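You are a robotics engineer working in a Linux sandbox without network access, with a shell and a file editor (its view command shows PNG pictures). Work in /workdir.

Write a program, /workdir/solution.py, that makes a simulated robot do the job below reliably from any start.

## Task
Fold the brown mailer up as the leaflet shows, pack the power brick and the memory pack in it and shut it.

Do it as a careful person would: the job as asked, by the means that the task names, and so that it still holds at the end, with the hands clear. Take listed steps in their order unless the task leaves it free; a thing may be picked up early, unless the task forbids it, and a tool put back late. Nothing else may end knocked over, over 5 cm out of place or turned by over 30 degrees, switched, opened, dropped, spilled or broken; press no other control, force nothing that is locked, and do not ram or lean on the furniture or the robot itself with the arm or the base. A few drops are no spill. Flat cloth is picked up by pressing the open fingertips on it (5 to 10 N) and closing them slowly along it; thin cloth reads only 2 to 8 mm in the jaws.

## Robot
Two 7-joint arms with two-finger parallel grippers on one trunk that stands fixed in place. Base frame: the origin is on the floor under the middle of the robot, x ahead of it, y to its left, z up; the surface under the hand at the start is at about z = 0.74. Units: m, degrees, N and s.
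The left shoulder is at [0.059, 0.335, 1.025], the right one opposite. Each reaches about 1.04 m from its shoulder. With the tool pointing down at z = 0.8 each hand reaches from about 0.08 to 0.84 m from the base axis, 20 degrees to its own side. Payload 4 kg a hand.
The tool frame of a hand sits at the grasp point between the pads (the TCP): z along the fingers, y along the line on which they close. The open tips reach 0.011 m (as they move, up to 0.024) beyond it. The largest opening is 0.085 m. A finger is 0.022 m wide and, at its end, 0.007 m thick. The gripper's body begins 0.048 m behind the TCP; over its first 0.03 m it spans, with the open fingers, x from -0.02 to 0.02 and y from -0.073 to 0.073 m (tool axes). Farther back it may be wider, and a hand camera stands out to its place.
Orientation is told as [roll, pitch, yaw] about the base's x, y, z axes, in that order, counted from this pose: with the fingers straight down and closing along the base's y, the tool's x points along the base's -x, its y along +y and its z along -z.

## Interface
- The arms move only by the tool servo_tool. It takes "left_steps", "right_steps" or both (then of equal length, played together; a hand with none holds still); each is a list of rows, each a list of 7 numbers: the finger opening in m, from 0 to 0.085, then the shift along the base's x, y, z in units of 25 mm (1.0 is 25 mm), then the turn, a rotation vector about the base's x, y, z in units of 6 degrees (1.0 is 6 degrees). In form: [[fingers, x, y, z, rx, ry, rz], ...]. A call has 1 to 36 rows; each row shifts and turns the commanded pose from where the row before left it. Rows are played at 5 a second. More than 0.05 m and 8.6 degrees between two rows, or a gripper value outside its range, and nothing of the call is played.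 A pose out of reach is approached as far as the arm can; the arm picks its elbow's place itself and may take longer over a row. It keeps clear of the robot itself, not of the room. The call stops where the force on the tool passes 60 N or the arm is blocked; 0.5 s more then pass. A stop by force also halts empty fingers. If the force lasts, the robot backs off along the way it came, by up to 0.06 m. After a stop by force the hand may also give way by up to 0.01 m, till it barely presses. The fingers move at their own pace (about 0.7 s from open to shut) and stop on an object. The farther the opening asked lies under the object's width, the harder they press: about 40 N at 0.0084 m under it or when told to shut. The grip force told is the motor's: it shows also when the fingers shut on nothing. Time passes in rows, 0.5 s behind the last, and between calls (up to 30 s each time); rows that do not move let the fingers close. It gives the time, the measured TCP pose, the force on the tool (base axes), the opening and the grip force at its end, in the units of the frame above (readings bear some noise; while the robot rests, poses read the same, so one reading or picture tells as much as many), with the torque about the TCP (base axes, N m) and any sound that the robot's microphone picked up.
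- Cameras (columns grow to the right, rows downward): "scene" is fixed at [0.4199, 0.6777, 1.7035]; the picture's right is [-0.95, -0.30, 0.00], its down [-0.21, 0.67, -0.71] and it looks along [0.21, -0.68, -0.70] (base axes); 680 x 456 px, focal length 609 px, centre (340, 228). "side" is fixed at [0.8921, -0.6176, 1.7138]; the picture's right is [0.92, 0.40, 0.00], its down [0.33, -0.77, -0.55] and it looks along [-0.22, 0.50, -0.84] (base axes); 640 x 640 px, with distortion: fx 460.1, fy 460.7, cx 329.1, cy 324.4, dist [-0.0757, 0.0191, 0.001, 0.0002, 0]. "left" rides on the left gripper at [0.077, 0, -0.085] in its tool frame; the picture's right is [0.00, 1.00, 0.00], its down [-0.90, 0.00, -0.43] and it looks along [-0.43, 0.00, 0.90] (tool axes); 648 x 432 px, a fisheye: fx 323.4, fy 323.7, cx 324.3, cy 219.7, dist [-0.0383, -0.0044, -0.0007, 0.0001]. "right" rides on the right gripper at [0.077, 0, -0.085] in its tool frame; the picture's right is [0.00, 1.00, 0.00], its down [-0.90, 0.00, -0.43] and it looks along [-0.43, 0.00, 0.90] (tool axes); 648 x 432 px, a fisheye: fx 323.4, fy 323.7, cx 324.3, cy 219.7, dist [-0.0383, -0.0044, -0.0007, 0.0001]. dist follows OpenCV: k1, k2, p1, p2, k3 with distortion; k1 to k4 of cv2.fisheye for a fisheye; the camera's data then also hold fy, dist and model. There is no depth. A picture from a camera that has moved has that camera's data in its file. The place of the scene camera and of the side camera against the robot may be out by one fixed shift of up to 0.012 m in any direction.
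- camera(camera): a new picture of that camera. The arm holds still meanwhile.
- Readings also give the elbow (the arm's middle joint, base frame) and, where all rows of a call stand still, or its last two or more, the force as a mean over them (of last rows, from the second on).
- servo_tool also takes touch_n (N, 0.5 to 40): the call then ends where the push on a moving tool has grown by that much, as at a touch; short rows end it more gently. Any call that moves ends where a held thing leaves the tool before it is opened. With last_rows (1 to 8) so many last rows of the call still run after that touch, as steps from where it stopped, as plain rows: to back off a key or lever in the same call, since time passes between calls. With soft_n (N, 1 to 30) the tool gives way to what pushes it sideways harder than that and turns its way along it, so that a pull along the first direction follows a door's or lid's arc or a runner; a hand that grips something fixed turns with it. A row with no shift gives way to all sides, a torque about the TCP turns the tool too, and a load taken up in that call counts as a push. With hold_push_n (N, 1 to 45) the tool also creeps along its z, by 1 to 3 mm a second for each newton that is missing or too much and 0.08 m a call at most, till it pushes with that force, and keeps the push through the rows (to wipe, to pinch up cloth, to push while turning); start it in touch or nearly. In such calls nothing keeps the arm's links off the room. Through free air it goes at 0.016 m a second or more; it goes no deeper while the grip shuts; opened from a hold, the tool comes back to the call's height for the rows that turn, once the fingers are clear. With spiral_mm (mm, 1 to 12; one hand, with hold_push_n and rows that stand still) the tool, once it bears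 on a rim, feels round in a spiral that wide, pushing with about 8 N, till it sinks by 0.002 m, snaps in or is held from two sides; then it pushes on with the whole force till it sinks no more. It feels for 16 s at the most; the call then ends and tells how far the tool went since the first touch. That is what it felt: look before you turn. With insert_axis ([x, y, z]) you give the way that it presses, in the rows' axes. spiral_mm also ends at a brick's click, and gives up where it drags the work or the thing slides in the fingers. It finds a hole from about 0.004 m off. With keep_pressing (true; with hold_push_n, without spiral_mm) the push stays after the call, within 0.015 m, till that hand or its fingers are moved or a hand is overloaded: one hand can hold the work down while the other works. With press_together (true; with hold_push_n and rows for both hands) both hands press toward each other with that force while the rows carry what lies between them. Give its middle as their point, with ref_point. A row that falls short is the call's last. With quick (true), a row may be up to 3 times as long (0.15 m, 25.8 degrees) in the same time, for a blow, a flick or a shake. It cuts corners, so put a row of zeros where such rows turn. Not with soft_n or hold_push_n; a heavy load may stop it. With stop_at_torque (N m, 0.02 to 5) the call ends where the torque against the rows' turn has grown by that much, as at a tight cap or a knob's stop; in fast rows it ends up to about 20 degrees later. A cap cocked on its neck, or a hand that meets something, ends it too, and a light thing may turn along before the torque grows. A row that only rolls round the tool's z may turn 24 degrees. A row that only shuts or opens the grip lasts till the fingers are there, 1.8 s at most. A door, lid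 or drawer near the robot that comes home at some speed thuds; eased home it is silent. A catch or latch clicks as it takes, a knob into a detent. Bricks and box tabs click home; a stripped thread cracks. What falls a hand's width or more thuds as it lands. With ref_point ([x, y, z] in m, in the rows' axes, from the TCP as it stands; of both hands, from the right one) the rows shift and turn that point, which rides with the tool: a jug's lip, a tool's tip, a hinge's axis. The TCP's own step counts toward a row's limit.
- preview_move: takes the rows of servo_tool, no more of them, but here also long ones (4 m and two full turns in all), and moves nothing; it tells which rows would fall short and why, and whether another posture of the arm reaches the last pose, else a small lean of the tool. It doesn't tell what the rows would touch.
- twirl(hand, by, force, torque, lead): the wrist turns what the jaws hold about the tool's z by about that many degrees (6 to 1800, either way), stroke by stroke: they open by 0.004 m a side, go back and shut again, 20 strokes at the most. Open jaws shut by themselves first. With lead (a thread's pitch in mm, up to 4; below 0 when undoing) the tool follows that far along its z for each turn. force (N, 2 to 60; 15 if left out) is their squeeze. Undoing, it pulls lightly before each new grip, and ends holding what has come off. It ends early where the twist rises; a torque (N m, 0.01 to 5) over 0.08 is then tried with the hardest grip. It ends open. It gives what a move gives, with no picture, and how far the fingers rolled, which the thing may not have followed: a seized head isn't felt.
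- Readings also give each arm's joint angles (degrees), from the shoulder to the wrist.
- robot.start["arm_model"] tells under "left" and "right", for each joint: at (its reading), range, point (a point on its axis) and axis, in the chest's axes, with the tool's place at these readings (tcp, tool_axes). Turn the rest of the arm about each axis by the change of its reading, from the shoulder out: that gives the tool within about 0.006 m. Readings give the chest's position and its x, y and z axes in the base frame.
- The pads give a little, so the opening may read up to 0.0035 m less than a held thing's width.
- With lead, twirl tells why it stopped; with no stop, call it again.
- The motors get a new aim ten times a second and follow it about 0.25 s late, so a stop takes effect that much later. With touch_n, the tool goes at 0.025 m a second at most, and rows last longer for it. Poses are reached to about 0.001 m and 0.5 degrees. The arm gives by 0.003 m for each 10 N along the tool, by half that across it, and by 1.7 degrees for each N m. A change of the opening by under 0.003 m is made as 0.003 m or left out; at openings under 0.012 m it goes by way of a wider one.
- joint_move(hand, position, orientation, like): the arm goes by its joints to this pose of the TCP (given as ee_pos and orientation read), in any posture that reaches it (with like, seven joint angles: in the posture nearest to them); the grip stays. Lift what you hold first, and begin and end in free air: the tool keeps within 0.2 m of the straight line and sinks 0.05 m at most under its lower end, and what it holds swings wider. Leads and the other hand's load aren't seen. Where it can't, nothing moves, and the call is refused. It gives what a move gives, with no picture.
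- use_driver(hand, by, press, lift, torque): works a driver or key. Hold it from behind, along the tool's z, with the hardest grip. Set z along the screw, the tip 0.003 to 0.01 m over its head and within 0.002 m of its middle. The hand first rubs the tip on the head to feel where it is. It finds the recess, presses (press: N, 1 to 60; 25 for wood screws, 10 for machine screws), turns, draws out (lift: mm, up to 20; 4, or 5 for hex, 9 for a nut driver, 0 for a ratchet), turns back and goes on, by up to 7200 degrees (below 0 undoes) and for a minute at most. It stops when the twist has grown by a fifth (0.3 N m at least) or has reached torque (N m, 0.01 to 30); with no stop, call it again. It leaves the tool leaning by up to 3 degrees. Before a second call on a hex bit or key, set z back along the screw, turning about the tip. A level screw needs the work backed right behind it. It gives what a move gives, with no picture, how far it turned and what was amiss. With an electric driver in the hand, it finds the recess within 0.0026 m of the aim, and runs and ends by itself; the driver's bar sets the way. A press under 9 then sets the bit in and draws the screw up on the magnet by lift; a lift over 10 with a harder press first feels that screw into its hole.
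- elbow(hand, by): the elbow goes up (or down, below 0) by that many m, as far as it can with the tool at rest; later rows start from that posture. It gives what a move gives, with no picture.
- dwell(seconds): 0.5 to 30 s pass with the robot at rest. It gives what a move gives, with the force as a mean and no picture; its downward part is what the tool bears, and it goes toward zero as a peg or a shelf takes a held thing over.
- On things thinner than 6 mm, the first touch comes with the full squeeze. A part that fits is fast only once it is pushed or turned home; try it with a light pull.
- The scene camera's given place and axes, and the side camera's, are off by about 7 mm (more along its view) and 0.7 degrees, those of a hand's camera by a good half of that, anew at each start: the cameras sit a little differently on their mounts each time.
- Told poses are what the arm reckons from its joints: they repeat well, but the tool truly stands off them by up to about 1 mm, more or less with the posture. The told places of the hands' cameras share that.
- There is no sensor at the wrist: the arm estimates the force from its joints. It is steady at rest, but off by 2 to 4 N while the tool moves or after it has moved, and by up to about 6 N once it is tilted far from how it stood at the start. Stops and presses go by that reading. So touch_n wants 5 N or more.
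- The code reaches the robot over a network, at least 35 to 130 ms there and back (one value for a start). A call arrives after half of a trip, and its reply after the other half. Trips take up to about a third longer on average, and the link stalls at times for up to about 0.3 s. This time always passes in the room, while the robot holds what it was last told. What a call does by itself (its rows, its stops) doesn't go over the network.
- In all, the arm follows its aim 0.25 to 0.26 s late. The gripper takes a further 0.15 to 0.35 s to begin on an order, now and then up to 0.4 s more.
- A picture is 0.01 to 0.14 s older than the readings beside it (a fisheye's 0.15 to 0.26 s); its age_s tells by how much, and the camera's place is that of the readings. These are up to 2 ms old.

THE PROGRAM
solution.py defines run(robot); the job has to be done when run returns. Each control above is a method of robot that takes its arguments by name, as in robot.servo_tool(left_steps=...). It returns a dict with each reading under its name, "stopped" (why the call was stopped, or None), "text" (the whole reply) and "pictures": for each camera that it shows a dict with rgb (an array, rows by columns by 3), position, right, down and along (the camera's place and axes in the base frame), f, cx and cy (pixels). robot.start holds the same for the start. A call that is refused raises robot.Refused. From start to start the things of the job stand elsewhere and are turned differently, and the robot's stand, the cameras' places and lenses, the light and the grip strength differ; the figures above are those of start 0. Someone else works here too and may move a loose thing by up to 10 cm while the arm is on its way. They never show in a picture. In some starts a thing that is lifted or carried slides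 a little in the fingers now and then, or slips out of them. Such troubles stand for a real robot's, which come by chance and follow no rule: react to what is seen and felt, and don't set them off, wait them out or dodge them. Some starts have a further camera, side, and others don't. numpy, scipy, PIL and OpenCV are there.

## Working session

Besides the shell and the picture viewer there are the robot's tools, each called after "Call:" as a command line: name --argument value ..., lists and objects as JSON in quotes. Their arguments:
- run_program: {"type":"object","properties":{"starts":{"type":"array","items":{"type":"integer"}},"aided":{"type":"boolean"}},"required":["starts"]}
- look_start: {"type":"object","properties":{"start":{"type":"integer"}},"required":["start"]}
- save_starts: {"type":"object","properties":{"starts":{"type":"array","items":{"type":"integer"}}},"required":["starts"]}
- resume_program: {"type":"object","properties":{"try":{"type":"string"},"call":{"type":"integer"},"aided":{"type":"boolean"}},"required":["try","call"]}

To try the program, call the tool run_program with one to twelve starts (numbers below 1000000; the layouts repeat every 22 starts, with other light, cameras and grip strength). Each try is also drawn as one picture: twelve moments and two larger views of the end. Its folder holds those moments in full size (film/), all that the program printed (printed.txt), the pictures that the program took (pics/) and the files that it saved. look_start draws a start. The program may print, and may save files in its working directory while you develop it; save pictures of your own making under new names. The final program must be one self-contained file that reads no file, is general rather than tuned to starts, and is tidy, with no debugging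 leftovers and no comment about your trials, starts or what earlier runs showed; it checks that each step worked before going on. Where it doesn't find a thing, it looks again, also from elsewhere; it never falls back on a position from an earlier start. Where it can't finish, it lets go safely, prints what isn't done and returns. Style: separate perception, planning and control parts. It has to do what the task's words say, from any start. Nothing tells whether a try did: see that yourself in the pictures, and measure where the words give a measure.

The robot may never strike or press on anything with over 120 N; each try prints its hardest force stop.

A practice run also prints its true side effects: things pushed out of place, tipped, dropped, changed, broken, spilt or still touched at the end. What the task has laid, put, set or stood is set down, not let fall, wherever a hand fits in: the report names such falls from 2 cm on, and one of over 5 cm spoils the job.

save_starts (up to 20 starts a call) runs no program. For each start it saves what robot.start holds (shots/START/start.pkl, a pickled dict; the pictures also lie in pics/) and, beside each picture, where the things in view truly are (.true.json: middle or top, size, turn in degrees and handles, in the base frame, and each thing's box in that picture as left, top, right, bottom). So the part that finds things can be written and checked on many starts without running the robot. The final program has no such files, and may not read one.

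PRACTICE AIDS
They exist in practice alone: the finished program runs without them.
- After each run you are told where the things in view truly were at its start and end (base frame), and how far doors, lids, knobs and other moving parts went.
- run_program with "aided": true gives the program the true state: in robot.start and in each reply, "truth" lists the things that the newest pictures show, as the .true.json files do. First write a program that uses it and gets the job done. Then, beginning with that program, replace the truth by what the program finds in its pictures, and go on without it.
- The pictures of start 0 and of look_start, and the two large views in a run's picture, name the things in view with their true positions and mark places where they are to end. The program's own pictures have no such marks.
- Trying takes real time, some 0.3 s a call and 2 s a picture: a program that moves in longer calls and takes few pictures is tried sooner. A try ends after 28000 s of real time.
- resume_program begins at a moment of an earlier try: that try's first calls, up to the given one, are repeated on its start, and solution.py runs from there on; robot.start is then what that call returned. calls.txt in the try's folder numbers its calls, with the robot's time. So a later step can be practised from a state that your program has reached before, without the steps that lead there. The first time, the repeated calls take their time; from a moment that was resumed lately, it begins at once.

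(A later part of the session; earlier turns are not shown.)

```bash
cd /workdir && diff -r parts parts_bak_106 | head -150; cat parts_bak_106/0_geometry.py
```

```text
diff -r parts/2_planning.py parts_bak_106/2_planning.py
578,581d577
<     def backing(x, z, opening, lean):
<         """The outer finger's gripping edge at (x, z)."""
<         return jaws(x - opening * cos(lean), z + opening * sin(lean), opening, lean)
< 
584,588c580,581
<         return backing(*behind_wall(angle, 71), 85, 22)
< 
<     def creasing(z, opening):
<         """The outer finger keeps the wall up while the inner one bends its top strip down."""
<         return backing(104.7, z, opening, 45)
---
>         x, z = behind_wall(angle, 71)
>         return jaws(x - 85 * cos(22), z + 85 * sin(22), 85, 22)
609a603
>     holding = hold_down(mailer, other, -58 * side, -8, frame.attitude(outward(other), 7))
612,617c606,614
<         standing_up = [travel(hand, raising(start).shifted(frame.vector([30 * side, 0, 80])),
<                               raising(start).shifted(frame.vector([15 * side, 0, 5]))),
<                        move(hand, *map(raising, np.linspace(start, 90, 6)),
<                             *map(tipping, range(15, 76, 15)), stride=12, settle=1),
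<                        move(hand, tipping(75).shifted(frame.vector([3 * side, 0, 0])), settle=1)]
<         bending = [move(hand, tipping(90), *map(lowering, (12, 24, 36)), stride=6, settle=1)]
---
>         steps = [*holding, Look(hand),
>                  travel(hand, raising(start).shifted(frame.vector([30 * side, 0, 80])),
>                         raising(start).shifted(frame.vector([15 * side, 0, 5]))),
>                  move(hand, *map(raising, np.linspace(start, 90, 6)),
>                       *map(tipping, range(15, 76, 15)), stride=12, settle=1),
>                  move(hand, tipping(75).shifted(frame.vector([3 * side, 0, 0])), settle=1),
>                  *([Release(other, 100), *plan_brace(mailer, other)] if leaning else []),
>                  *brace(-1),
>                  move(hand, tipping(90), *map(lowering, (12, 24, 36)), stride=6, settle=1)]
619,626c616,621
<         start, astride = shoving(outer - 6), move(hand, jaws(53, 76, 56, 20), settle=3)
<         standing_up = [travel(hand, start.backed(110), start.backed(60), settle=3),
<                        move(hand, *map(shoving, np.linspace(outer - 6, 90, 7)), stride=10, settle=1),
<                        astride, move(hand, *map(lowering, (12, 24)), stride=6, settle=1)]
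<         bending = [*brace(6),
<                    *[move(hand, creasing(z, opening), stride=4, settle=3)
<                      for z, opening in ((48, 36), (57, 24), (60, 15), (54, 15), (58, 42))],
<                    astride, move(hand, *map(lowering, (12, 24, 36)), stride=6, settle=1)]
---
>         start = outer - 6
>         steps = [*(plan_brace(mailer, other) if leaning else [*holding, Look(hand)]), *brace(3),
>                  travel(hand, shoving(start).backed(110), shoving(start).backed(60), settle=3),
>                  move(hand, *map(shoving, np.linspace(start, 90, 7)), stride=10, settle=1),
>                  move(hand, jaws(53, 76, 56, 20), settle=3),
>                  move(hand, *map(lowering, (12, 24, 36)), stride=6, settle=1)]
628,631c623
<     return [
<         *hold_down(mailer, other, -58 * side, -8, frame.attitude(outward(other), 7)), Look(hand),
<         *standing_up, *([Release(other, 100), *plan_brace(mailer, other)] if leaning else []),
<         *brace(-1), *bending,
---
>     return steps + [
"""Fold the brown mailer, pack the power brick and the memory pack in it and shut it.

Lengths are in millimetres and angles in degrees.  The mailer's own frame has its origin under
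the middle of the bottom panel, X along the long side and Y toward the lid.

Parts: geometry (what hands and mailer look like), perception (where things are), planning
(which paths to take), control (playing them on the robot) and the job that ties them together.
"""
import re
from contextlib import suppress
from functools import partial
from typing import NamedTuple

import cv2
import numpy as np
from scipy import ndimage
from scipy.spatial import cKDTree
from scipy.spatial.transform import Rotation


# ======================================================================================
# Geometry
# ======================================================================================

TABLE_TOP = 740.0
CARD = 2.8
HANDS = ("left", "right")
SIDE = {"left": -1, "right": 1}
OTHER = {"left": "right", "right": "left"}
UP = np.array([0.0, 0.0, 1.0])
TOOL_DOWN = np.diag([-1.0, 1.0, -1.0])


class Trouble(Exception):
    """A step did not go as planned."""


def sin(degrees):
    return np.sin(np.radians(degrees))


def cos(degrees):
    return np.cos(np.radians(degrees))


def wrap(degrees, about=0.0):
    return (degrees - about + 180.0) % 360.0 - 180.0 + about


def bearing(vector):
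    return np.degrees(np.arctan2(vector[1], vector[0]))


def rotation(vector):
    """The rotation matrix of a rotation vector given in degrees."""
    return cv2.Rodrigues(np.radians(np.asarray(vector, float)))[0]


def rotation_between(start, end):
    return Rotation.from_matrix(end @ start.T).as_rotvec(degrees=True)


def fingertip_reach(opening):
    """How far the fingertips stand beyond the tool centre point at this opening."""
    return np.sqrt(57.5 ** 2 - (opening / 2 - 5.7) ** 2) - 33.0


class Pose(NamedTuple):
    """A hand: tool centre point, attitude and jaw opening, in the base frame."""

    point: np.ndarray
    attitude: np.ndarray
    opening: float = 0.0

    def shifted(self, vector):
        return self._replace(point=self.point + vector)

    def raised(self, height):
        return self.shifted(height * UP)

    def backed(self, distance):
        return self.shifted(-distance * self.attitude[:, 2])

    def opened(self, opening):
        return self._replace(opening=opening)


class Frame:
    """A place on the table top."""

    def __init__(self, x, y, yaw):
        self.x, self.y, self.yaw = float(x), float(y), float(yaw)
        self.origin = np.array([self.x, self.y, TABLE_TOP])
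        self.axes = rotation(UP * self.yaw)

    def point(self, local):
        return self.origin + self.vector(local)

    def vector(self, local):
        return np.asarray(local, float) @ self.axes.T

    def local(self, point):
        return (np.asarray(point, float) - self.origin) @ self.axes

    def toward(self, goal, part):
        return Frame(self.x + (goal.x - self.x) * part, self.y + (goal.y - self.y) * part,
                     self.yaw + wrap(goal.yaw - self.yaw) * part)

    def near(self, other, distance, turn):
        return (np.hypot(self.x - other.x, self.y - other.y) <= distance
                and abs(wrap(self.yaw - other.yaw)) <= turn)

    def attitude(self, heading, lean=0.0, toward=None):
        """Fingers down, the camera on the side of `heading`, the wrist leaning `toward`."""
        toward = heading if toward is None else toward
        tilt = rotation([-sin(toward) * lean, cos(toward) * lean, 0])
        return self.axes @ tilt @ rotation(UP * (heading + 180)) @ TOOL_DOWN

    def tip(self, local, attitude, opening=0.0, edge=0.0):
        """The pose that puts the fingertips' middle, or a point `edge` beside it, on `local`."""
        offset = attitude @ [edge, 0, fingertip_reach(opening)]
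        return Pose(self.point(local) - offset, attitude, opening)


BASE = Frame(0, 0, 0)


def outward(hand, angle=0.0):
    """A direction in the mailer's frame, given for the right hand and mirrored for the left."""
    return 90 + SIDE[hand] * (angle - 90)


class Panel(NamedTuple):
    parent: str
    hinge: tuple
    axis: tuple
    outline: np.ndarray


def blank_panels():
    """The panels of the flat blank, each hinged on its parent; folding up counts positive."""
    def symmetric(half):
        return half + [(-x, y) for x, y in half[::-1]]

    corner = [(62 + 25 * cos(a), 285.5 + 25 * sin(a)) for a in (0, 22.5, 45, 67.5, 90)]
    ear = [(100, 64.5), (154, 64.5), (158.2, 70), (158.2, 112.5), (133.7, 126), (100, 128.5)]
    wing = [(92.2, 131.5), (112, 138), (122, 144.5), (132, 154), (141.7, 168), (151, 182),
            (151, 220), (92.2, 241.5)]
    front = [(0, -119.4), (7, -122.3), (10, -129.4), (100, -129.4), (100, -61.4)]
    panels = {
        "bottom": (None, (0, 0), (1, 0), symmetric([(103.3, -61.4), (103.3, 61.4)])),
        "front": ("bottom", (0, -61.4), (-1, 0), symmetric(front)[:-1]),
        "back": ("bottom", (0, 61.4), (1, 0), symmetric([(100, 61.4), (100, 129.5)])),
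        "lid": ("back", (0, 129.5), (1, 0), symmetric([(92.2, 129.5), (92.2, 249)])),
        "flap": ("lid", (0, 249), (1, 0), symmetric([(87, 249)] + corner)),
    }
    for hand, side in SIDE.items():
        for name, parent, hinge, outline in (
            ("front ear", "front", 100, [(x, -y) for x, y in ear]),
            ("back ear", "back", 100, ear),
            ("wing", "lid", 92.2, wing),
            ("outer", "bottom", 103.3, [(103.3, -63), (171.3, -63), (171.3, 63), (103.3, 63)]),
            ("top", f"{hand} outer", 171.3,
             [(171.3, -59.6), (178.3, -59.6), (178.3, 59.6), (171.3, 59.6)]),
            ("inner", f"{hand} top", 178.3,
             [(178.3, -59.6), (245.3, -56.6), (245.3, 56.6), (178.3, 59.6)]),
        ):
            panels[f"{hand} {name}"] = (parent, (side * hinge, 0), (0, -side),
                                        [(side * x, y) for x, y in outline])
    return {name: Panel(parent, hinge, axis, np.array(outline, float))
            for name, (parent, hinge, axis, outline) in panels.items()}


PANELS = blank_panels()


def placement(panel, angles):
    """Rotation and shift that take a panel's middle plane from the flat blank to its place."""
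    parent, hinge, axis, _ = PANELS[panel]
    if parent is None:
        return np.eye(3), UP * CARD / 2
    turn, shift = placement(parent, angles)
    fold, pivot = rotation(np.r_[axis, 0] * angles.get(panel, 0.0)), np.r_[hinge, 0]
    return turn @ fold, turn @ (pivot - fold @ pivot) + shift


def on_panel(panel, angles, x, y, z=0.0):
    turn, shift = placement(panel, angles)
    return turn @ [x, y, z] + shift


def outer_face(panel, angles, x, y):
    """A point on the side of a panel that lay on the table, and that side's normal."""
    turn, shift = placement(panel, angles)
    return turn @ [x, y, -CARD / 2] + shift, -turn[:, 2]


class Mailer(NamedTuple):
    """Where the mailer lies and how far each panel is folded."""

    frame: Frame
    angles: dict

    def angle(self, panel):
        return self.angles.get(panel, 0.0)

    def folded(self, angles):
        return Mailer(self.frame, {**self.angles, **angles})

    def at(self, frame):
        return Mailer(frame, self.angles)

    def outlines(self):
        """Each panel's outline in the base frame."""
        outlines = {}
        for name, panel in PANELS.items():
            turn, shift = placement(name, self.angles)
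            outlines[name] = self.frame.point(panel.outline @ turn[:, :2].T + shift)
        return outlines


class Item(NamedTuple):
    """A thing to be packed, where it was last seen, and how far off its middle it is held."""

    name: str
    colour: str
    length: float
    width: float
    height: float
    frame: Frame = None
    slid: float = 0.0

    def at(self, frame):
        return self._replace(frame=frame)

    def corners(self, z=0.0):
        return self.frame.point([(x * self.length / 2, y * self.width / 2, z)
                                 for x, y in ((1, 1), (-1, 1), (-1, -1), (1, -1))])


BRICK = Item("power brick", "black", 96, 42, 24)
MEMORY = Item("memory pack", "teal", 90, 52, 18)
ITEMS = (MEMORY, BRICK)


class Table(NamedTuple):
    """The free part of the table top: from its front edge to the leaflet, and end to end."""

    front: float
    back: float
    right: float
    left: float


CAMERA_PLACE = np.array([77.0, 0.0, -85.0])
SHOULDER = {hand: np.array([59.0, -335.0 * SIDE[hand], 1025.0]) for hand in HANDS}
WRIST_BEHIND = 286.0


def hand_spheres(pose):
    """Centres and radii of spheres that stand for a hand, its camera and its wrist."""
    half, tip = pose.opening / 2, fingertip_reach(pose.opening)
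    spheres = [(0, 0, -70, 26), (0, 0, -115, 40), (0, 0, -180, 42), (0, 0, -250, 42),
               (81, 0, -96, 20)]
    for side in (1, -1):
        spheres += [(x, side * (half + 3.5), tip - z, 4) for x in (-7, 7) for z in (4, 14, 24)]
        spheres += [(0, side * (half + 15), tip - 48, 15), (0, side * 50, -65, 20)]
    spheres = np.array(spheres)
    return np.c_[pose.point + spheres[:, :3] @ pose.attitude.T, spheres[:, 3]]


def wrist_from_shoulder(hand, pose):
    return pose.backed(WRIST_BEHIND).point - SHOULDER[hand]


class Arm:
    """Kinematics of one arm, for many postures at once."""

    def __init__(self, model, chest, chest_axes):
        self.zero = np.array(model["at"], float)
        self.limits = np.array(model["range"], float)
        self.points = 1000 * (np.array(model["point"]) @ chest_axes + chest)
        self.axes = np.array(model["axis"]) @ chest_axes
        self.axes /= np.linalg.norm(self.axes, axis=1, keepdims=True)
        self.cross = np.cross(np.eye(3), self.axes[:, None])
        self.tool = 1000 * (np.array(model["tcp"]) @ chest_axes + chest)
        self.attitude = (np.array(model["tool_axes"]) @ chest_axes).T

    def forward(self, postures):
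        """Tool points, tool attitudes, joint points and joint axes."""
        change = (postures - self.zero)[:, :, None, None]
        turns = np.eye(3) + sin(change) * self.cross + (1 - cos(change)) * (self.cross @ self.cross)
        turn, shift = np.tile(np.eye(3), (len(postures), 1, 1)), np.zeros((len(postures), 3))
        points, axes = [], []
        for joint, (point, axis) in enumerate(zip(self.points, self.axes)):
            points.append(turn @ point + shift)
            axes.append(turn @ axis)
            turn = turn @ turns[:, joint]
            shift = points[-1] - turn @ point
        return (turn @ self.tool + shift, turn @ self.attitude,
                np.stack(points, 1), np.stack(axes, 1))

    def linearised(self, postures, pose):
        """Jacobians, what is missing to `pose` (a radian counts 300 mm), and joint points."""
        tool, attitude, points, axes = self.forward(postures)
        twist = Rotation.from_matrix(pose.attitude @ attitude.transpose(0, 2, 1)).as_rotvec()
        jacobian = np.concatenate([np.cross(axes, tool[:, None] - points), 300 * axes], 2)
        return jacobian.transpose(0, 2, 1), np.c_[pose.point - tool, 300 * twist], points

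    def follow(self, postures, pose, rounds=3):
        """The least joint motion to `pose`, as the servo takes it; also the miss and the joints."""
        for _ in range(rounds):
            jacobian, missing, _ = self.linearised(postures, pose)
            square = jacobian @ jacobian.transpose(0, 2, 1) + 100 * np.eye(6)
            step = jacobian.transpose(0, 2, 1) @ np.linalg.solve(square, missing[..., None])
            step = np.degrees(step[..., 0])
            step /= np.maximum(1, np.abs(step).max(1, keepdims=True) / 20)
            postures = np.clip(postures + step, *self.limits.T)
        _, missing, points = self.linearised(postures, pose)
        return postures, np.linalg.norm(missing, axis=1), points

    def swivels(self, posture, pose, steps=9):
        """The postures that reach `pose` with the elbow swung to either side, in order."""
        middle = self.follow(np.array([posture], float), pose, 40)[0]
        chains, ends, ways = [middle], np.repeat(middle, 2, 0), None
        for _ in range(steps):
            idle = np.linalg.svd(self.linearised(ends, pose)[0])[2][:, -1]
            ways = idle[:1] * [[1], [-1]] if ways is None else ways
            ways = idle * np.sign(np.sum(idle * ways, 1, keepdims=True))
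            ends = self.follow(ends + 18 * ways, pose, 4)[0]
            chains = [ends[:1]] + chains + [ends[1:]]
        return np.vstack(chains)
```

```bash
cd /workdir && cat parts_bak_106/2_planning.py
```

```text
# ======================================================================================
# Planning: steps and postures
# ======================================================================================

class Move(NamedTuple):
    """Lead one hand, or both in step, through poses."""

    paths: dict
    stride: float = 40.0
    settle: int = 0
    turn: float = 5.5
    travel: bool = False
    about: float = None


class Press(NamedTuple):
    """Set the shut fingers on the card and leave them pressing."""

    hand: str
    pose: Pose


class Release(NamedTuple):
    """End a Press and lift the hand."""

    hand: str
    height: float


class Gripped(NamedTuple):
    """Check that the jaws stand about this wide."""

    hand: str
    least: float
    most: float


class Squeeze(NamedTuple):
    """See to it that jaws which are told to shut get down to this opening."""

    hand: str
    most: float


class Unwedged(NamedTuple):
    """Check that nothing pries the open jaws farther apart."""

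    hand: str


class Landed(NamedTuple):
    """Check that the card has stopped the hand above its aim."""

    hand: str


class Wait(NamedTuple):
    seconds: float


class Look(NamedTuple):
    """Check with this hand's camera that what is worked on, or held, is where the plan has it."""

    hand: str
    held: bool = False


def move(hand, *poses, **pace):
    return Move({hand: list(poses)}, **pace)


def travel(hand, *poses, settle=1, about=None):
    """A move through free air; the wrist unwinds to within half a turn of the heading `about`."""
    return Move({hand: list(poses)}, settle=settle, travel=True, about=about)


def tilt_and_heading(attitude):
    back = -attitude[:, 2]
    lean, toward = np.degrees(np.arccos(np.clip(back[2], -1, 1))), bearing(back)
    tilt = np.array([-sin(toward) * lean, cos(toward) * lean, 0])
    return np.r_[tilt[:2], bearing((rotation(tilt).T @ attitude)[:, 0])]


def attitude_from(tilt_x, tilt_y, heading):
    return rotation([tilt_x, tilt_y, 0]) @ rotation(UP * (heading + 180)) @ TOOL_DOWN


def rows_of(step, poses, headings):
    """The pose of each moving hand in every row of a Move; `headings` count whole turns too."""
    rows = {hand: [] for hand in step.paths}
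    poses, headings = dict(poses), dict(headings)
    for goals in zip(*step.paths.values()):
        legs, count = {}, 1
        for hand, goal in zip(step.paths, goals):
            start, end = tilt_and_heading(poses[hand].attitude), tilt_and_heading(goal.attitude)
            about = 40 * SIDE[hand] if step.about is None else step.about
            start[2] = wrap(start[2], headings[hand])
            end[2] = wrap(end[2], about if step.travel else start[2])
            legs[hand] = (poses[hand].point, start, goal, end)
            count = max(count, np.linalg.norm(goal.point - poses[hand].point) / step.stride,
                        np.linalg.norm(end - start) / step.turn)
            poses[hand], headings[hand] = goal, end[2]
        for hand, (point, start, goal, end) in legs.items():
            for part in np.linspace(0, 1, int(np.ceil(count - 1e-6)) + 1)[1:]:
                rows[hand].append(Pose(point + (goal.point - point) * part,
                                       attitude_from(*start + (end - start) * part), goal.opening))
    return rows, headings


def route(steps, hand, pose, heading):
    """All poses that one hand passes in a plan."""
    passed = [pose]
    for step in steps:
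        if isinstance(step, Move) and hand in step.paths:
            alone = step._replace(paths={hand: step.paths[hand]}, stride=40.0, turn=7.5)
            rows, headings = rows_of(alone, {hand: passed[-1]}, {hand: heading})
            passed += rows[hand]
            heading = headings[hand]
        elif isinstance(step, Release) and step.hand == hand:
            passed.append(passed[-1].raised(step.height))
    return passed


USUAL_POSTURE = [-18, 17, -24, 97, 7, 68, -8]
STAND_POST = np.array([-60.0, 0.0])
GOOD_MARGIN = 40.0


def room_to_wall(points, wall):
    """The gap between the arm round these points and the wall at the table's right end."""
    return points[..., 1] - wall - 62


def posture_margins(arm, hand, postures, poses, table):
    """How much room, in mm or its like, the arm keeps if it runs the poses from each posture."""
    margin = np.full(len(postures), np.inf)
    for pose in poses:
        postures, miss, joints = arm.follow(postures, pose)
        elbow, wrist = joints[:, 3], joints[:, 5]
        links = np.concatenate([np.linspace(joints[:, 1], elbow, 5), np.linspace(elbow, wrist, 5)])
        margin = np.minimum.reduce([
            margin,
            100 - 40 * miss,
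            4 * np.minimum(postures - arm.limits[:, 0], arm.limits[:, 1] - postures).min(1),
            45 + 1.5 * np.abs(postures[:, 5]),
            room_to_wall(links, table.right).min(0),
            700 - elbow[:, 1],
            15 - 0.25 * SIDE[hand] * elbow[:, 1],
            elbow[:, 2] - TABLE_TOP - 200,
            np.linalg.norm(links[:, :, :2] - STAND_POST, axis=2).min(0) - 90,
        ])
    return margin


def rows_clear_of_wall(arm, posture, poses, wall):
    """How many of the poses the arm can run before its elbow has to be drawn in."""
    postures = np.array([posture], float)
    least = min(25, room_to_wall(arm.forward(postures)[2][0, 3], wall) - 1)
    for count, pose in enumerate(poses):
        postures, _, joints = arm.follow(postures, pose)
        if room_to_wall(joints[0, 3], wall) < least:
            return count
    return len(poses)


def choose_posture(arm, hand, present, poses, table):
    """The posture to start from (None: the present one will do) and the margin it keeps."""
    postures = np.vstack([[present], arm.swivels(USUAL_POSTURE, poses[0])])
    margins = posture_margins(arm, hand, postures, poses, table)
    if margins[0] >= min(GOOD_MARGIN, margins.max() - 10):
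        return None, margins[0]
    best = np.argmax(np.minimum(margins, 2 * GOOD_MARGIN)
                     - 0.1 * np.abs(postures - present).max(1))
    return postures[best], margins[best]


# ======================================================================================
# Planning: views
# ======================================================================================

def camera_at(x, y, height, heading, lean, toward):
    attitude = BASE.attitude(heading, lean, toward)
    return Pose(BASE.point([x, y, height]) - attitude @ CAMERA_PLACE, attitude)


def middle_of(mailer):
    corners = np.vstack(list(mailer.outlines().values()))
    return (corners.min(0) + corners.max(0))[:2] / 2


def watch_pose(hand, middle, lean=22):
    """Where a hand waits between steps: out of the way, with its camera on the mailer."""
    x, y = np.clip(middle, (470, -10), (590, 80))
    return camera_at(x - 20, y - 230 * SIDE[hand], 400, 0, lean, 180)


def way_out(hand, pose, mailer):
    """Poses that take a low hand clear of the standing lid, on its way to where it waits."""
    if mailer is None or pose.point[2] > TABLE_TOP + 320:
        return []
    x, y, z = mailer.frame.local(pose.point)
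    if mailer.angle("back") > 20 and abs(wrap(mailer.frame.yaw + 90)) < 45:
        x = SIDE[hand] * max(SIDE[hand] * x, 230)
    return [pose._replace(point=mailer.frame.point((x, y, max(z, 190))))]


def search_poses(hand):
    """Views of the far and outer parts of the table."""
    return [camera_at(640, -300 * SIDE[hand], 420, 0, 38, 180)]


def calibration_poses(hand, middle):
    """Views of the flat blank from round about, which show how the camera sits on the hand."""
    (x, y), side = np.clip(middle, (450, -100), (620, 150)), SIDE[hand]
    return [camera_at(x, y - 70 * side, 380, 90 * side, 15, -90 * side),
            camera_at(x - 130, y - 70 * side, 340, 170 * side, 0, 0),
            camera_at(x - 20, y - 170 * side, 320, -80 * side, 0, 0)]


# ======================================================================================
# Planning: sliding the flat blank between two fingertips
# ======================================================================================

BLANK_MIDDLE = np.array([0.0, 60.0, 0.0])
SIDE_NOOK, LID_NOOK = np.array([158.2, 63.0]), np.array([87.0, 249.0])
NOOK_PAIRS = [((SIDE_NOOK, (side, 1)), (SIDE_NOOK, (-side, -1))) for side in (1, -1)] + [
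    ((LID_NOOK, (side, 1)), (SIDE_NOOK, (-side, -1))) for side in (1, -1)]


def overhang_frame(table):
    """The front wall stands out over the table's edge, so that a finger gets under it."""
    return Frame(table.front + 89, 40, -90)


def overhangs(frame, table):
    goal = overhang_frame(table)
    return abs(frame.x - goal.x) < 11 and frame.near(goal, 28, 5)


def sideways_frame(table):
    """The lid points to the left, where the left hand gets under it."""
    return Frame(table.front + 180, 0, 0)


def packing_frame(table):
    """Both hands reach the box and its standing lid."""
    return Frame(min(max(550, table.front + 100), table.back - 220), 35, -90)


def work_frame(table):
    """The right arm has room to get under the side wall."""
    frame = packing_frame(table)
    return Frame(frame.x, max(frame.y, table.right + 660), frame.yaw)


def nook_pose(hand, frame, nook, heading=0, play=0, z=0):
    """Shut fingers in an inward corner of the blank's outline; far out, they lean over it."""
    corner, signs = nook
    place, inward = (*(corner + play) * signs, z), -np.array([*signs, 0])
    reach = np.linalg.norm((frame.point(place) - SHOULDER[hand])[:2])
    attitude = frame.attitude(heading, np.interp(reach, (630, 760), (0, 26)), bearing(inward))
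    to_corner = np.sign(frame.vector(inward) @ attitude) * (11, 7, 0)
    return frame.tip(place, attitude).shifted(-attitude @ to_corner)


def slide_frame(start, goal, detour, shift_part, turn_part):
    """Part of the way, with the blank's middle bowed away from the robot by up to `detour`."""
    first, last = start.point(BLANK_MIDDLE), goal.point(BLANK_MIDDLE)
    turned = Frame(0, 0, start.toward(goal, turn_part).yaw)
    x, y, _ = first + (last - first) * shift_part - turned.vector(BLANK_MIDDLE)
    return Frame(x + detour * sin(180 * shift_part), y, turned.yaw)


def nooks_usable(frame, nooks, table):
    poses = [nook_pose(hand, frame, nooks[hand]) for hand in HANDS]
    left, right = (pose.point for pose in poses)
    reach = [np.linalg.norm(wrist_from_shoulder(*pair)) for pair in zip(HANDS, poses)]
    return (left[1] - right[1] > 100 and 290 < min(reach) and max(reach) < 695
            and min(left[0], right[0]) > table.front + 4 and right[1] > table.right + 130)


def plan_slide(start, goal, table):
    for detour in (0, 35, 70, 110):
        strokes = fewest_strokes(start, goal, detour, table)
        if strokes:
            return strokes
    raise Trouble("the blank is out of reach")


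def fewest_strokes(start, goal, detour, table, cells=12):
    """The strokes from `start` to `goal`, each as (nooks, frames on the way); None if none do.

    The search runs on a grid of how much of the shift and of the turn is done.
    """
    choices = [dict(zip(HANDS, pair[::order])) for pair in NOOK_PAIRS for order in (1, -1)]
    outline = np.vstack([panel.outline for panel in PANELS.values()])
    outline = np.c_[outline, np.zeros(len(outline))]
    deepest = max(table.back - 20, start.point(outline)[:, 0].max() + 3)
    parts = np.linspace(0, 1, cells + 1)
    frames = [[slide_frame(start, goal, detour, a, b) for b in parts] for a in parts]
    clear = np.array([[frame.point(outline)[:, 0].max() < deepest for frame in row]
                      for row in frames])
    usable = [clear & [[nooks_usable(frame, nooks, table) for frame in row] for row in frames]
              for nooks in choices]
    best = {(0, 0): (0.0, [])}
    nodes = list(np.ndindex(cells + 1, cells + 1))
    for node in nodes:
        for index, nooks in enumerate(choices):
            if node not in best or not usable[index][node]:
                continue
            precise = all(corner is SIDE_NOOK for corner, _ in nooks.values())
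            for end in nodes:
                cost = best[node][0] + (1.0 if precise else 1.2) + 0.05 * (2 - sum(end) / cells)
                if end[0] < node[0] or end[1] < node[1] or cost >= best.get(end, (np.inf,))[0]:
                    continue
                line = np.linspace(node, end, cells + 1)
                if usable[index][tuple(np.rint(line).astype(int).T)].all():
                    best[end] = (cost, best[node][1] + [(nooks, line / cells)])
    if (cells, cells) not in best:
        return None
    return [(nooks, [slide_frame(start, goal, detour, *part) for part in line])
            for nooks, line in best[cells, cells][1]]


def plan_stroke(mailer, nooks, frames):
    halfway = frames[len(frames) // 2]
    headings = {}
    for hand, nook in nooks.items():
        easy = bearing(wrist_from_shoulder(hand, nook_pose(hand, halfway, nook)))
        headings[hand] = 90 * round((easy - 30 * SIDE[hand] - halfway.yaw) / 90)

    def both(*places):
        return {hand: [nook_pose(hand, frame, nook, headings[hand], play, z)
                       for frame, play, z in places] for hand, nook in nooks.items()}

    first, last, low = mailer.frame, frames[-1], -1.2
    return [Move(both((first, 8, 130), (first, 8, 8)), settle=1, travel=True),
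            Move(both((first, 8, low), (first, 1.2, low)), stride=5),
            Move(both(*[(frame, 1.2, low) for frame in frames]), stride=12, turn=3, settle=1),
            Move(both((last, 6, low), (last, 6, 40), (last, 6, 130)), stride=25)]


# ======================================================================================
# Planning: folds
# ======================================================================================

def hold_down(mailer, hand, x, y, attitude, z=None, above=130):
    """Steps that pin the mailer to the table; by default on a panel that lies flat."""
    if z is None:
        z = 3 + 11 * abs(attitude[2, 0]) + 7 * abs(attitude[2, 1])
    pose = mailer.frame.tip((x, y, z), attitude)
    return [travel(hand, pose.raised(above), pose.raised(12)), Press(hand, pose)]


def against(frame, attitude, point, normal, depth=0):
    """Shut fingers touching a face from outside, with their end or with its last `depth` mm."""
    corners = [(x, y, -z) for x in (-11, 11) for y in (-7, 7) for z in (0, depth)]
    standoff = -(np.array(corners) @ attitude.T @ frame.vector(normal)).min()
    return frame.tip(point + normal * standoff, attitude)


def scheduled(table, angle):
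    """The row of a table for an angle between those in its first column."""
    columns = np.array(table, float).T
    return [np.interp(angle, columns[0], column) for column in columns[1:]]


HALF_RAISED = 35


def plan_front_wall(mailer):
    """The right finger lifts the overhanging wall and folds it well past upright."""
    frame, x = mailer.frame, 28

    def lifting(angle):
        lean = np.interp(angle, (30, 90), (35, 45))
< truncated lines 379-439 >
...de = frame.attitude(270, SCOOP_LEAN, 90)

    def scoop(y, z):
        return frame.tip((40, y, z), attitude, edge=11)

    def swinging(angle):
        x, y, depth = scheduled([(5, 40, 289, 26), (50, -40, 275, 36)], angle)
        return against(frame, attitude, *outer_face("flap", {"back": angle}, x, y), depth)

    tipped = wall_grip(mailer, "right", lift=2, tilt=15)
    return [*take_wall(mailer, "right"), move("right", tipped, turn=5),
            travel("left", scoop(345, 170), scoop(345, 60)),
            move("left", scoop(340, SCOOP_HEIGHT), scoop(289, SCOOP_HEIGHT), stride=20),
            *leave_wall(mailer, "right"),
            *hold_down(mailer, "right", -142, -20, frame.attitude(180, 48), above=90),
            move("left", *map(swinging, np.linspace(8, 146, 20)), stride=30), Wait(5),
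            move("left", *map(swinging, np.linspace(146, 62, 11)), stride=35),
            move("left", swinging(62).backed(70)), Release("right", 130)]


# For each angle of the fold: the hand's heading, its lean, and which way it leans.
EAR_ATTITUDES = {
    "back": [(0, 180, 54, 4), (45, 180, 54, 0), (90, 180, 50, -5), (120, 180, 30, -35),
             (150, 180, 30, -60)],
    "front": [(0, 90, 36, -14), (45, 80, 38, -5), (90, 65, 38, 0), (120, 55, 25, 0),
              (150, 70, 8, 0)],
}
EAR_SQUARE = 72


def plan_ears(mailer, hand, overfold=150):
    """One finger sweeps the ears on its side inward, far enough for them to rest square."""
    frame, side, other = mailer.frame, SIDE[hand], OTHER[hand]
    steps = [*hold_down(mailer, other, -55 * side, -5, frame.attitude(outward(other), 18)),
             Look(hand)]
    for wall, end in (("back", 1), ("front", -1)):
        ear = f"{hand} {wall} ear"
        if mailer.angle(ear) >= EAR_SQUARE:
            continue

        def sweeping(angle, gap=0):
            y = end * (61.4 + np.interp(angle, (0, 90), (15, 18)))
            point, normal = outer_face(ear, {**mailer.angles, ear: angle}, 145 * side, y)
            heading, lean, toward = scheduled(EAR_ATTITUDES[wall], angle)
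            attitude = frame.attitude(outward(hand, heading), lean, outward(hand, toward))
            return against(frame, attitude, point + gap * normal, normal)

        behind = sweeping(0, 20)
        steps += [travel(hand, behind.shifted(frame.vector([50 * side, 0, 75])),
                         behind.shifted(frame.vector([30 * side, 0, 20])), behind),
                  move(hand, *map(sweeping, np.linspace(0, overfold, 17)), stride=12), Wait(4),
                  move(hand, *map(sweeping, np.linspace(overfold, 70, 9)), stride=15),
                  move(hand, sweeping(70).backed(100))]
    return steps + [Release(other, 130)]


def plan_outer_wall(mailer, hand):
    """The other hand tips this side up, and a finger gets under it and raises it."""
    frame, side, other = mailer.frame, SIDE[hand], OTHER[hand]
    attitude = frame.attitude(outward(other), SCOOP_LEAN, outward(hand))
    pivot = 103 if mailer.angle(f"{other} outer") > 20 else 245

    def scoop(x, z):
        return frame.tip((side * x, 0, z), attitude, edge=11)

    def raising(angle):
        x, depth = scheduled([(7, 224, 26), (50, 215, 36)], angle)
        face = outer_face(f"{hand} inner", {f"{hand} outer": angle}, side * x, 0)
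        return against(frame, attitude, *face, depth)

    tipped = wall_grip(mailer, other, lift=2, tilt=side * np.degrees(55 / (245 + pivot)),
                       pivot=pivot)
    return [*take_wall(mailer, other), move(other, tipped, turn=5),
            travel(hand, scoop(285, 120), scoop(275, 60)),
            move(hand, scoop(270, SCOOP_HEIGHT), scoop(224, SCOOP_HEIGHT), stride=20),
            move(other, wall_grip(mailer, other), stride=10, turn=3),
            *leave_wall(mailer.folded({"front": 89}), other),
            *hold_down(mailer, other, 10 * side, -5, frame.attitude(outward(other), 8), above=120),
            move(hand, *map(raising, np.linspace(10, 92, 13)), stride=25), Wait(4),
            move(hand, *map(raising, np.linspace(92, 36, 7)), stride=30),
            move(hand, raising(36).backed(60)), Release(other, 130)]


def on_ears(mailer, hand, walls=(91, 91), inset=22, depth=11):
    """Two fingertips on the ears of one side, `inset` from front and back wall at these angles."""
    fore = on_panel("front", {"front": walls[0]}, 0, -126.4, inset)[1:]
    rear = on_panel("back", {"back": walls[1]}, 0, 126.4, inset)[1:]
    y, z = (rear + fore) / 2
    attitude = mailer.frame.attitude(outward(hand), bearing(rear - fore), 270)
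    opening = min(85, np.linalg.norm(rear - fore) - 14)
    return mailer.frame.tip((101 * SIDE[hand], y - 1, z - depth), attitude, opening)


def plan_brace(mailer, hand):
    """Bear on the ears of one side and so draw front and back wall upright.

    The first pull eases the folds, so that the second can land on the ears' level parts.
    """
    at = partial(on_ears, mailer, hand)

    def pull(start, inset):
        return [travel(hand, at(start, inset, -12), settle=4),
                move(hand, at(start, inset), stride=6, settle=2), Landed(hand),
                *[move(hand, at(walls, inset), settle=1)
                  for walls in np.linspace(start, (91, 91), 6)[1:]]]

    start = (mailer.angle("front"), mailer.angle("back"))
    return [travel(hand, at(start, 29, -50)), *pull(start, 29), Wait(5),
            move(hand, at(inset=29, depth=-15), stride=8), *pull((80, 80), 22)]


def plan_inner_wall(mailer, hand):
    """Open jaws roll the inner wall over the ears and pinch it home; a press seats its tabs."""
    frame, side, other = mailer.frame, SIDE[hand], OTHER[hand]

    def jaws(x, z, opening, lean=0.0):
        """The inner finger's gripping edge at (x, z)."""
        middle = (side * (x + opening / 2 * cos(lean)), -8, z - opening / 2 * sin(lean))
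        return frame.tip(middle, frame.attitude(270, lean, outward(hand)), opening)

    def knuckling(x, z, lean):
        """The back of the inner finger at (x, z)."""
        return jaws(x + 7 * cos(lean), z - 7 * sin(lean), 56, lean)

    def behind_wall(angle, length):
        """While the wall lies flatter than the finger, its far edge bears on the finger."""
        slope = max(angle, 68)
        return (103.3 + length * cos(angle) - 20 * cos(slope) + 1.4 * sin(angle),
                1.4 + length * sin(angle) - 20 * sin(slope) - 1.4 * cos(angle))

    def raising(angle):
        return knuckling(*behind_wall(angle, 142), 22)

    def tipping(angle):
        radius = np.interp(angle, (0, 90), (52, 50))
        return knuckling(103.3 - radius * sin(angle) + 1.4 * cos(angle),
                         69.4 + radius * cos(angle) + 1.4 * sin(angle),
                         np.interp(angle, (0, 75), (22, 6)))

    def shoving(angle):
        """The outer finger raises a wall that is bent already, the bend between the jaws."""
        x, z = behind_wall(angle, 71)
        return jaws(x - 85 * cos(22), z + 85 * sin(22), 85, 22)

    def lowering(angle):
        radius = np.interp(angle, (12, 24, 36, 48, 56, 62, 68), (40, 41, 43, 46, 50, 55, 59))
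        x = 96.4 - radius * cos(angle) - 1.4 * sin(angle)
        z = 68.4 - radius * sin(angle) + 1.4 * cos(angle)
        opening = min(56, np.interp(angle, (0, 60), (114, 105.5)) - x)
        return jaws(x, z, opening, np.interp(angle, (0, 50), (6, 0)))

    def pinching(opening):
        return jaws(104.7 - max(opening, 10), 13, max(opening, 10)).opened(opening)

    def seating(z):
        return frame.tip((97 * side, -8, z), frame.attitude(270))

    def brace(depth):
        """Front and back wall need play while the top of the side wall passes between them."""
        pose = on_ears(mailer, other, depth=depth)
        return [move(other, pose, stride=5, settle=2)] if leaning else []

    outer = mailer.angle(f"{hand} outer")
    leaning = min(mailer.angle("front"), mailer.angle("back")) < 85
    holding = hold_down(mailer, other, -58 * side, -8, frame.attitude(outward(other), 7))
    if mailer.angle(f"{hand} top") + mailer.angle(f"{hand} inner") < 60:
        start = min(60, outer - 5)
        steps = [*holding, Look(hand),
                 travel(hand, raising(start).shifted(frame.vector([30 * side, 0, 80])),
                        raising(start).shifted(frame.vector([15 * side, 0, 5]))),
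                 move(hand, *map(raising, np.linspace(start, 90, 6)),
                      *map(tipping, range(15, 76, 15)), stride=12, settle=1),
                 move(hand, tipping(75).shifted(frame.vector([3 * side, 0, 0])), settle=1),
                 *([Release(other, 100), *plan_brace(mailer, other)] if leaning else []),
                 *brace(-1),
                 move(hand, tipping(90), *map(lowering, (12, 24, 36)), stride=6, settle=1)]
    else:
        start = outer - 6
        steps = [*(plan_brace(mailer, other) if leaning else [*holding, Look(hand)]), *brace(3),
                 travel(hand, shoving(start).backed(110), shoving(start).backed(60), settle=3),
                 move(hand, *map(shoving, np.linspace(start, 90, 7)), stride=10, settle=1),
                 move(hand, jaws(53, 76, 56, 20), settle=3),
                 move(hand, *map(lowering, (12, 24, 36)), stride=6, settle=1)]
    clear = pinching(0).opened(76)
    return steps + [
        *brace(6), move(hand, *map(lowering, (48, 56, 62)), stride=6),
        move(hand, lowering(68), stride=6, settle=1),
        move(hand, *[pinching(opening) for opening in np.repeat((26, 21, 16, 11, 0), 2)], settle=3),
        Squeeze(hand, 12), move(hand, clear, settle=5), move(hand, clear.backed(140)),
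        travel(hand, seating(160), settle=4), travel(hand, seating(76)),
        move(hand, seating(62), seating(56), stride=5, settle=3), move(hand, seating(130)),
        Release(other, 130)]


# For each angle of the fold: the hand's heading, its lean, and which way it leans.
WING_ATTITUDES = [(0, 90, 35, 10), (45, 60, 35, -10), (90, 10, 35, -40), (130, -20, 38, -65),
                  (165, -20, 42, -80)]


def plan_wing(mailer, hand):
    """One finger sweeps a wing of the standing lid inward, far enough for it to rest square."""
    frame, side, other = mailer.frame, SIDE[hand], OTHER[hand]
    wing = f"{hand} wing"
    overfold = 163 if mailer.angle(wing) < 70 else 167

    def sweeping(angle, gap=0):
        x = side * (92.2 + np.interp(angle, (90, 165), (42, 46)))
        point, normal = outer_face(wing, {**mailer.angles, wing: angle}, x, 181.5)
        heading, lean, toward = scheduled(WING_ATTITUDES, angle)
        attitude = frame.attitude(outward(hand, heading), lean, outward(hand, toward))
        return against(frame, attitude, point + gap * normal, normal, 14)

    start = max(0, min(60, mailer.angle(wing) - 20))
    behind = sweeping(start, 15)
    holding = frame.attitude(outward(other), 20, outward(other, -25))
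    return [*hold_down(mailer, other, -55 * side, -63, holding, z=69.4, above=90), Look(hand),
            travel(hand, behind.shifted(frame.vector([80 * side, 0, 50])),
                   behind.shifted(frame.vector([40 * side, 0, 0])), behind),
            move(hand, *map(sweeping, np.linspace(start, overfold, 17)), stride=12), Wait(4),
            move(hand, *map(sweeping, np.linspace(overfold, 72, 9)), stride=15),
            move(hand, sweeping(72).backed(100)), Release(other, 100)]


def hold_side_wall(mailer):
    attitude = mailer.frame.attitude(180, 24)
    return [*hold_down(mailer, "left", -108, -15, attitude, z=68.5, above=70), Look("right")]


def plan_flap(mailer):
    """A fingertip on the flap's free edge buckles it forward while the lid stays up."""
    frame, lid = mailer.frame, mailer.angle("lid")

    def on_edge(lean_of_lid, angle, z):
        angles = {**mailer.angles, "lid": lid + lean_of_lid, "flap": angle}
        point = on_panel("flap", angles, 15, 310.5, np.interp(angle, (12, 45), (1.4, -1.4)))
        attitude = frame.attitude(270, np.interp(angle, (0, 108), (12, 18)))
        return frame.tip(point + z * UP, attitude, edge=np.interp(angle, (0, 108), (0, -1)))

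    start = mailer.angle("flap")
    buckling = [(5, 4, -4), (3, 12, -8), (2, 18, -11), (1, 26, -12), (0, 40, -7), (0, 55, -3),
                (0, 70, -2), (0, 85, -2), (0, 97, -2), (0, 108, -2)]
    if start > 12:
        buckling = [(0, angle, -3) for angle in np.linspace(start, 108, 9)]
    over = on_edge(0, start, 22)
    return [*hold_side_wall(mailer),
            travel("right", over.shifted(frame.vector([115, -70, 8])), over, on_edge(0, start, 8)),
            move("right", on_edge(0, start, -3), stride=4, settle=1),
            move("right", *[on_edge(*place) for place in buckling], stride=4), Wait(3),
            move("right", *[on_edge(0, angle, 1) for angle in np.linspace(108, 52, 6)], stride=10),
            move("right", on_edge(0, 52, 1).backed(40)), Release("left", 100)]


def tucked_in(mailer):
    """Whether the flap's free edge is down behind the front wall."""
    _, y, z = on_panel("flap", mailer.angles, 0, 310.5)
    return y > -70 and z < 60


def plan_lid(mailer, opening=42, radius=29, tuck=127):
    """The front finger keeps the flap tucked while the rear one brings the lid down.

    The jaws are narrow enough for the front fingertip to stay well clear of the flap's free edge.
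    """
    frame = mailer.frame

    def across(lean):
        return np.array([0, cos(lean), sin(lean)])

    def front_finger_at(point, lean):
        return frame.tip(point + across(lean) * opening / 2, frame.attitude(0, lean, 270), opening)

    def on_flap(lid, flap, gap=0):
        lean = np.interp(lid, (10, 68), (8, 25))
        point, normal = outer_face("flap", {"back": 90, "lid": lid, "flap": flap}, 0, 249 + radius)
        return front_finger_at(point + normal * (gap + max(0, 7 * across(lean) @ normal)), lean)

    def on_lid(y, z, lean):
        return front_finger_at([0, y, z] - opening * across(lean), lean)

    lid, flap = mailer.angle("lid") + mailer.angle("back") - 90, mailer.angle("flap") - 5
    above = on_flap(lid, flap, 25)
    if lid > 80 or tucked_in(mailer):
        tucking = [travel("right", on_lid(-34, 190, 12), on_lid(-34, 115, 12))]
    else:
        tucking = [
            travel("right", above.shifted(frame.vector([115, -50, 25])),
                   above.shifted(frame.vector([0, -25, 15])), above, on_flap(lid, flap, 6)),
            move("right", *[on_flap(lid, angle) for angle in np.linspace(flap, 105, 5)],
                 *[on_flap(angle, np.interp(angle, (20, 55), (tuck - 13, tuck)))
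                   for angle in np.linspace(min(lid + 6, 55), 65, 9)],
                 on_flap(69, tuck - 6), stride=6, settle=1), Unwedged("right"),
            move("right", on_lid(-23, 97, 22), on_lid(-31, 93, 16), stride=6)]
    return [*hold_side_wall(mailer), *tucking,
            move("right", on_lid(-34, 82, 12), on_lid(-36, 66, 8), stride=6), Wait(4),
            move("right", on_lid(-36, 90, 8), on_lid(-36, 190, 8), stride=20), Release("left", 100)]
```

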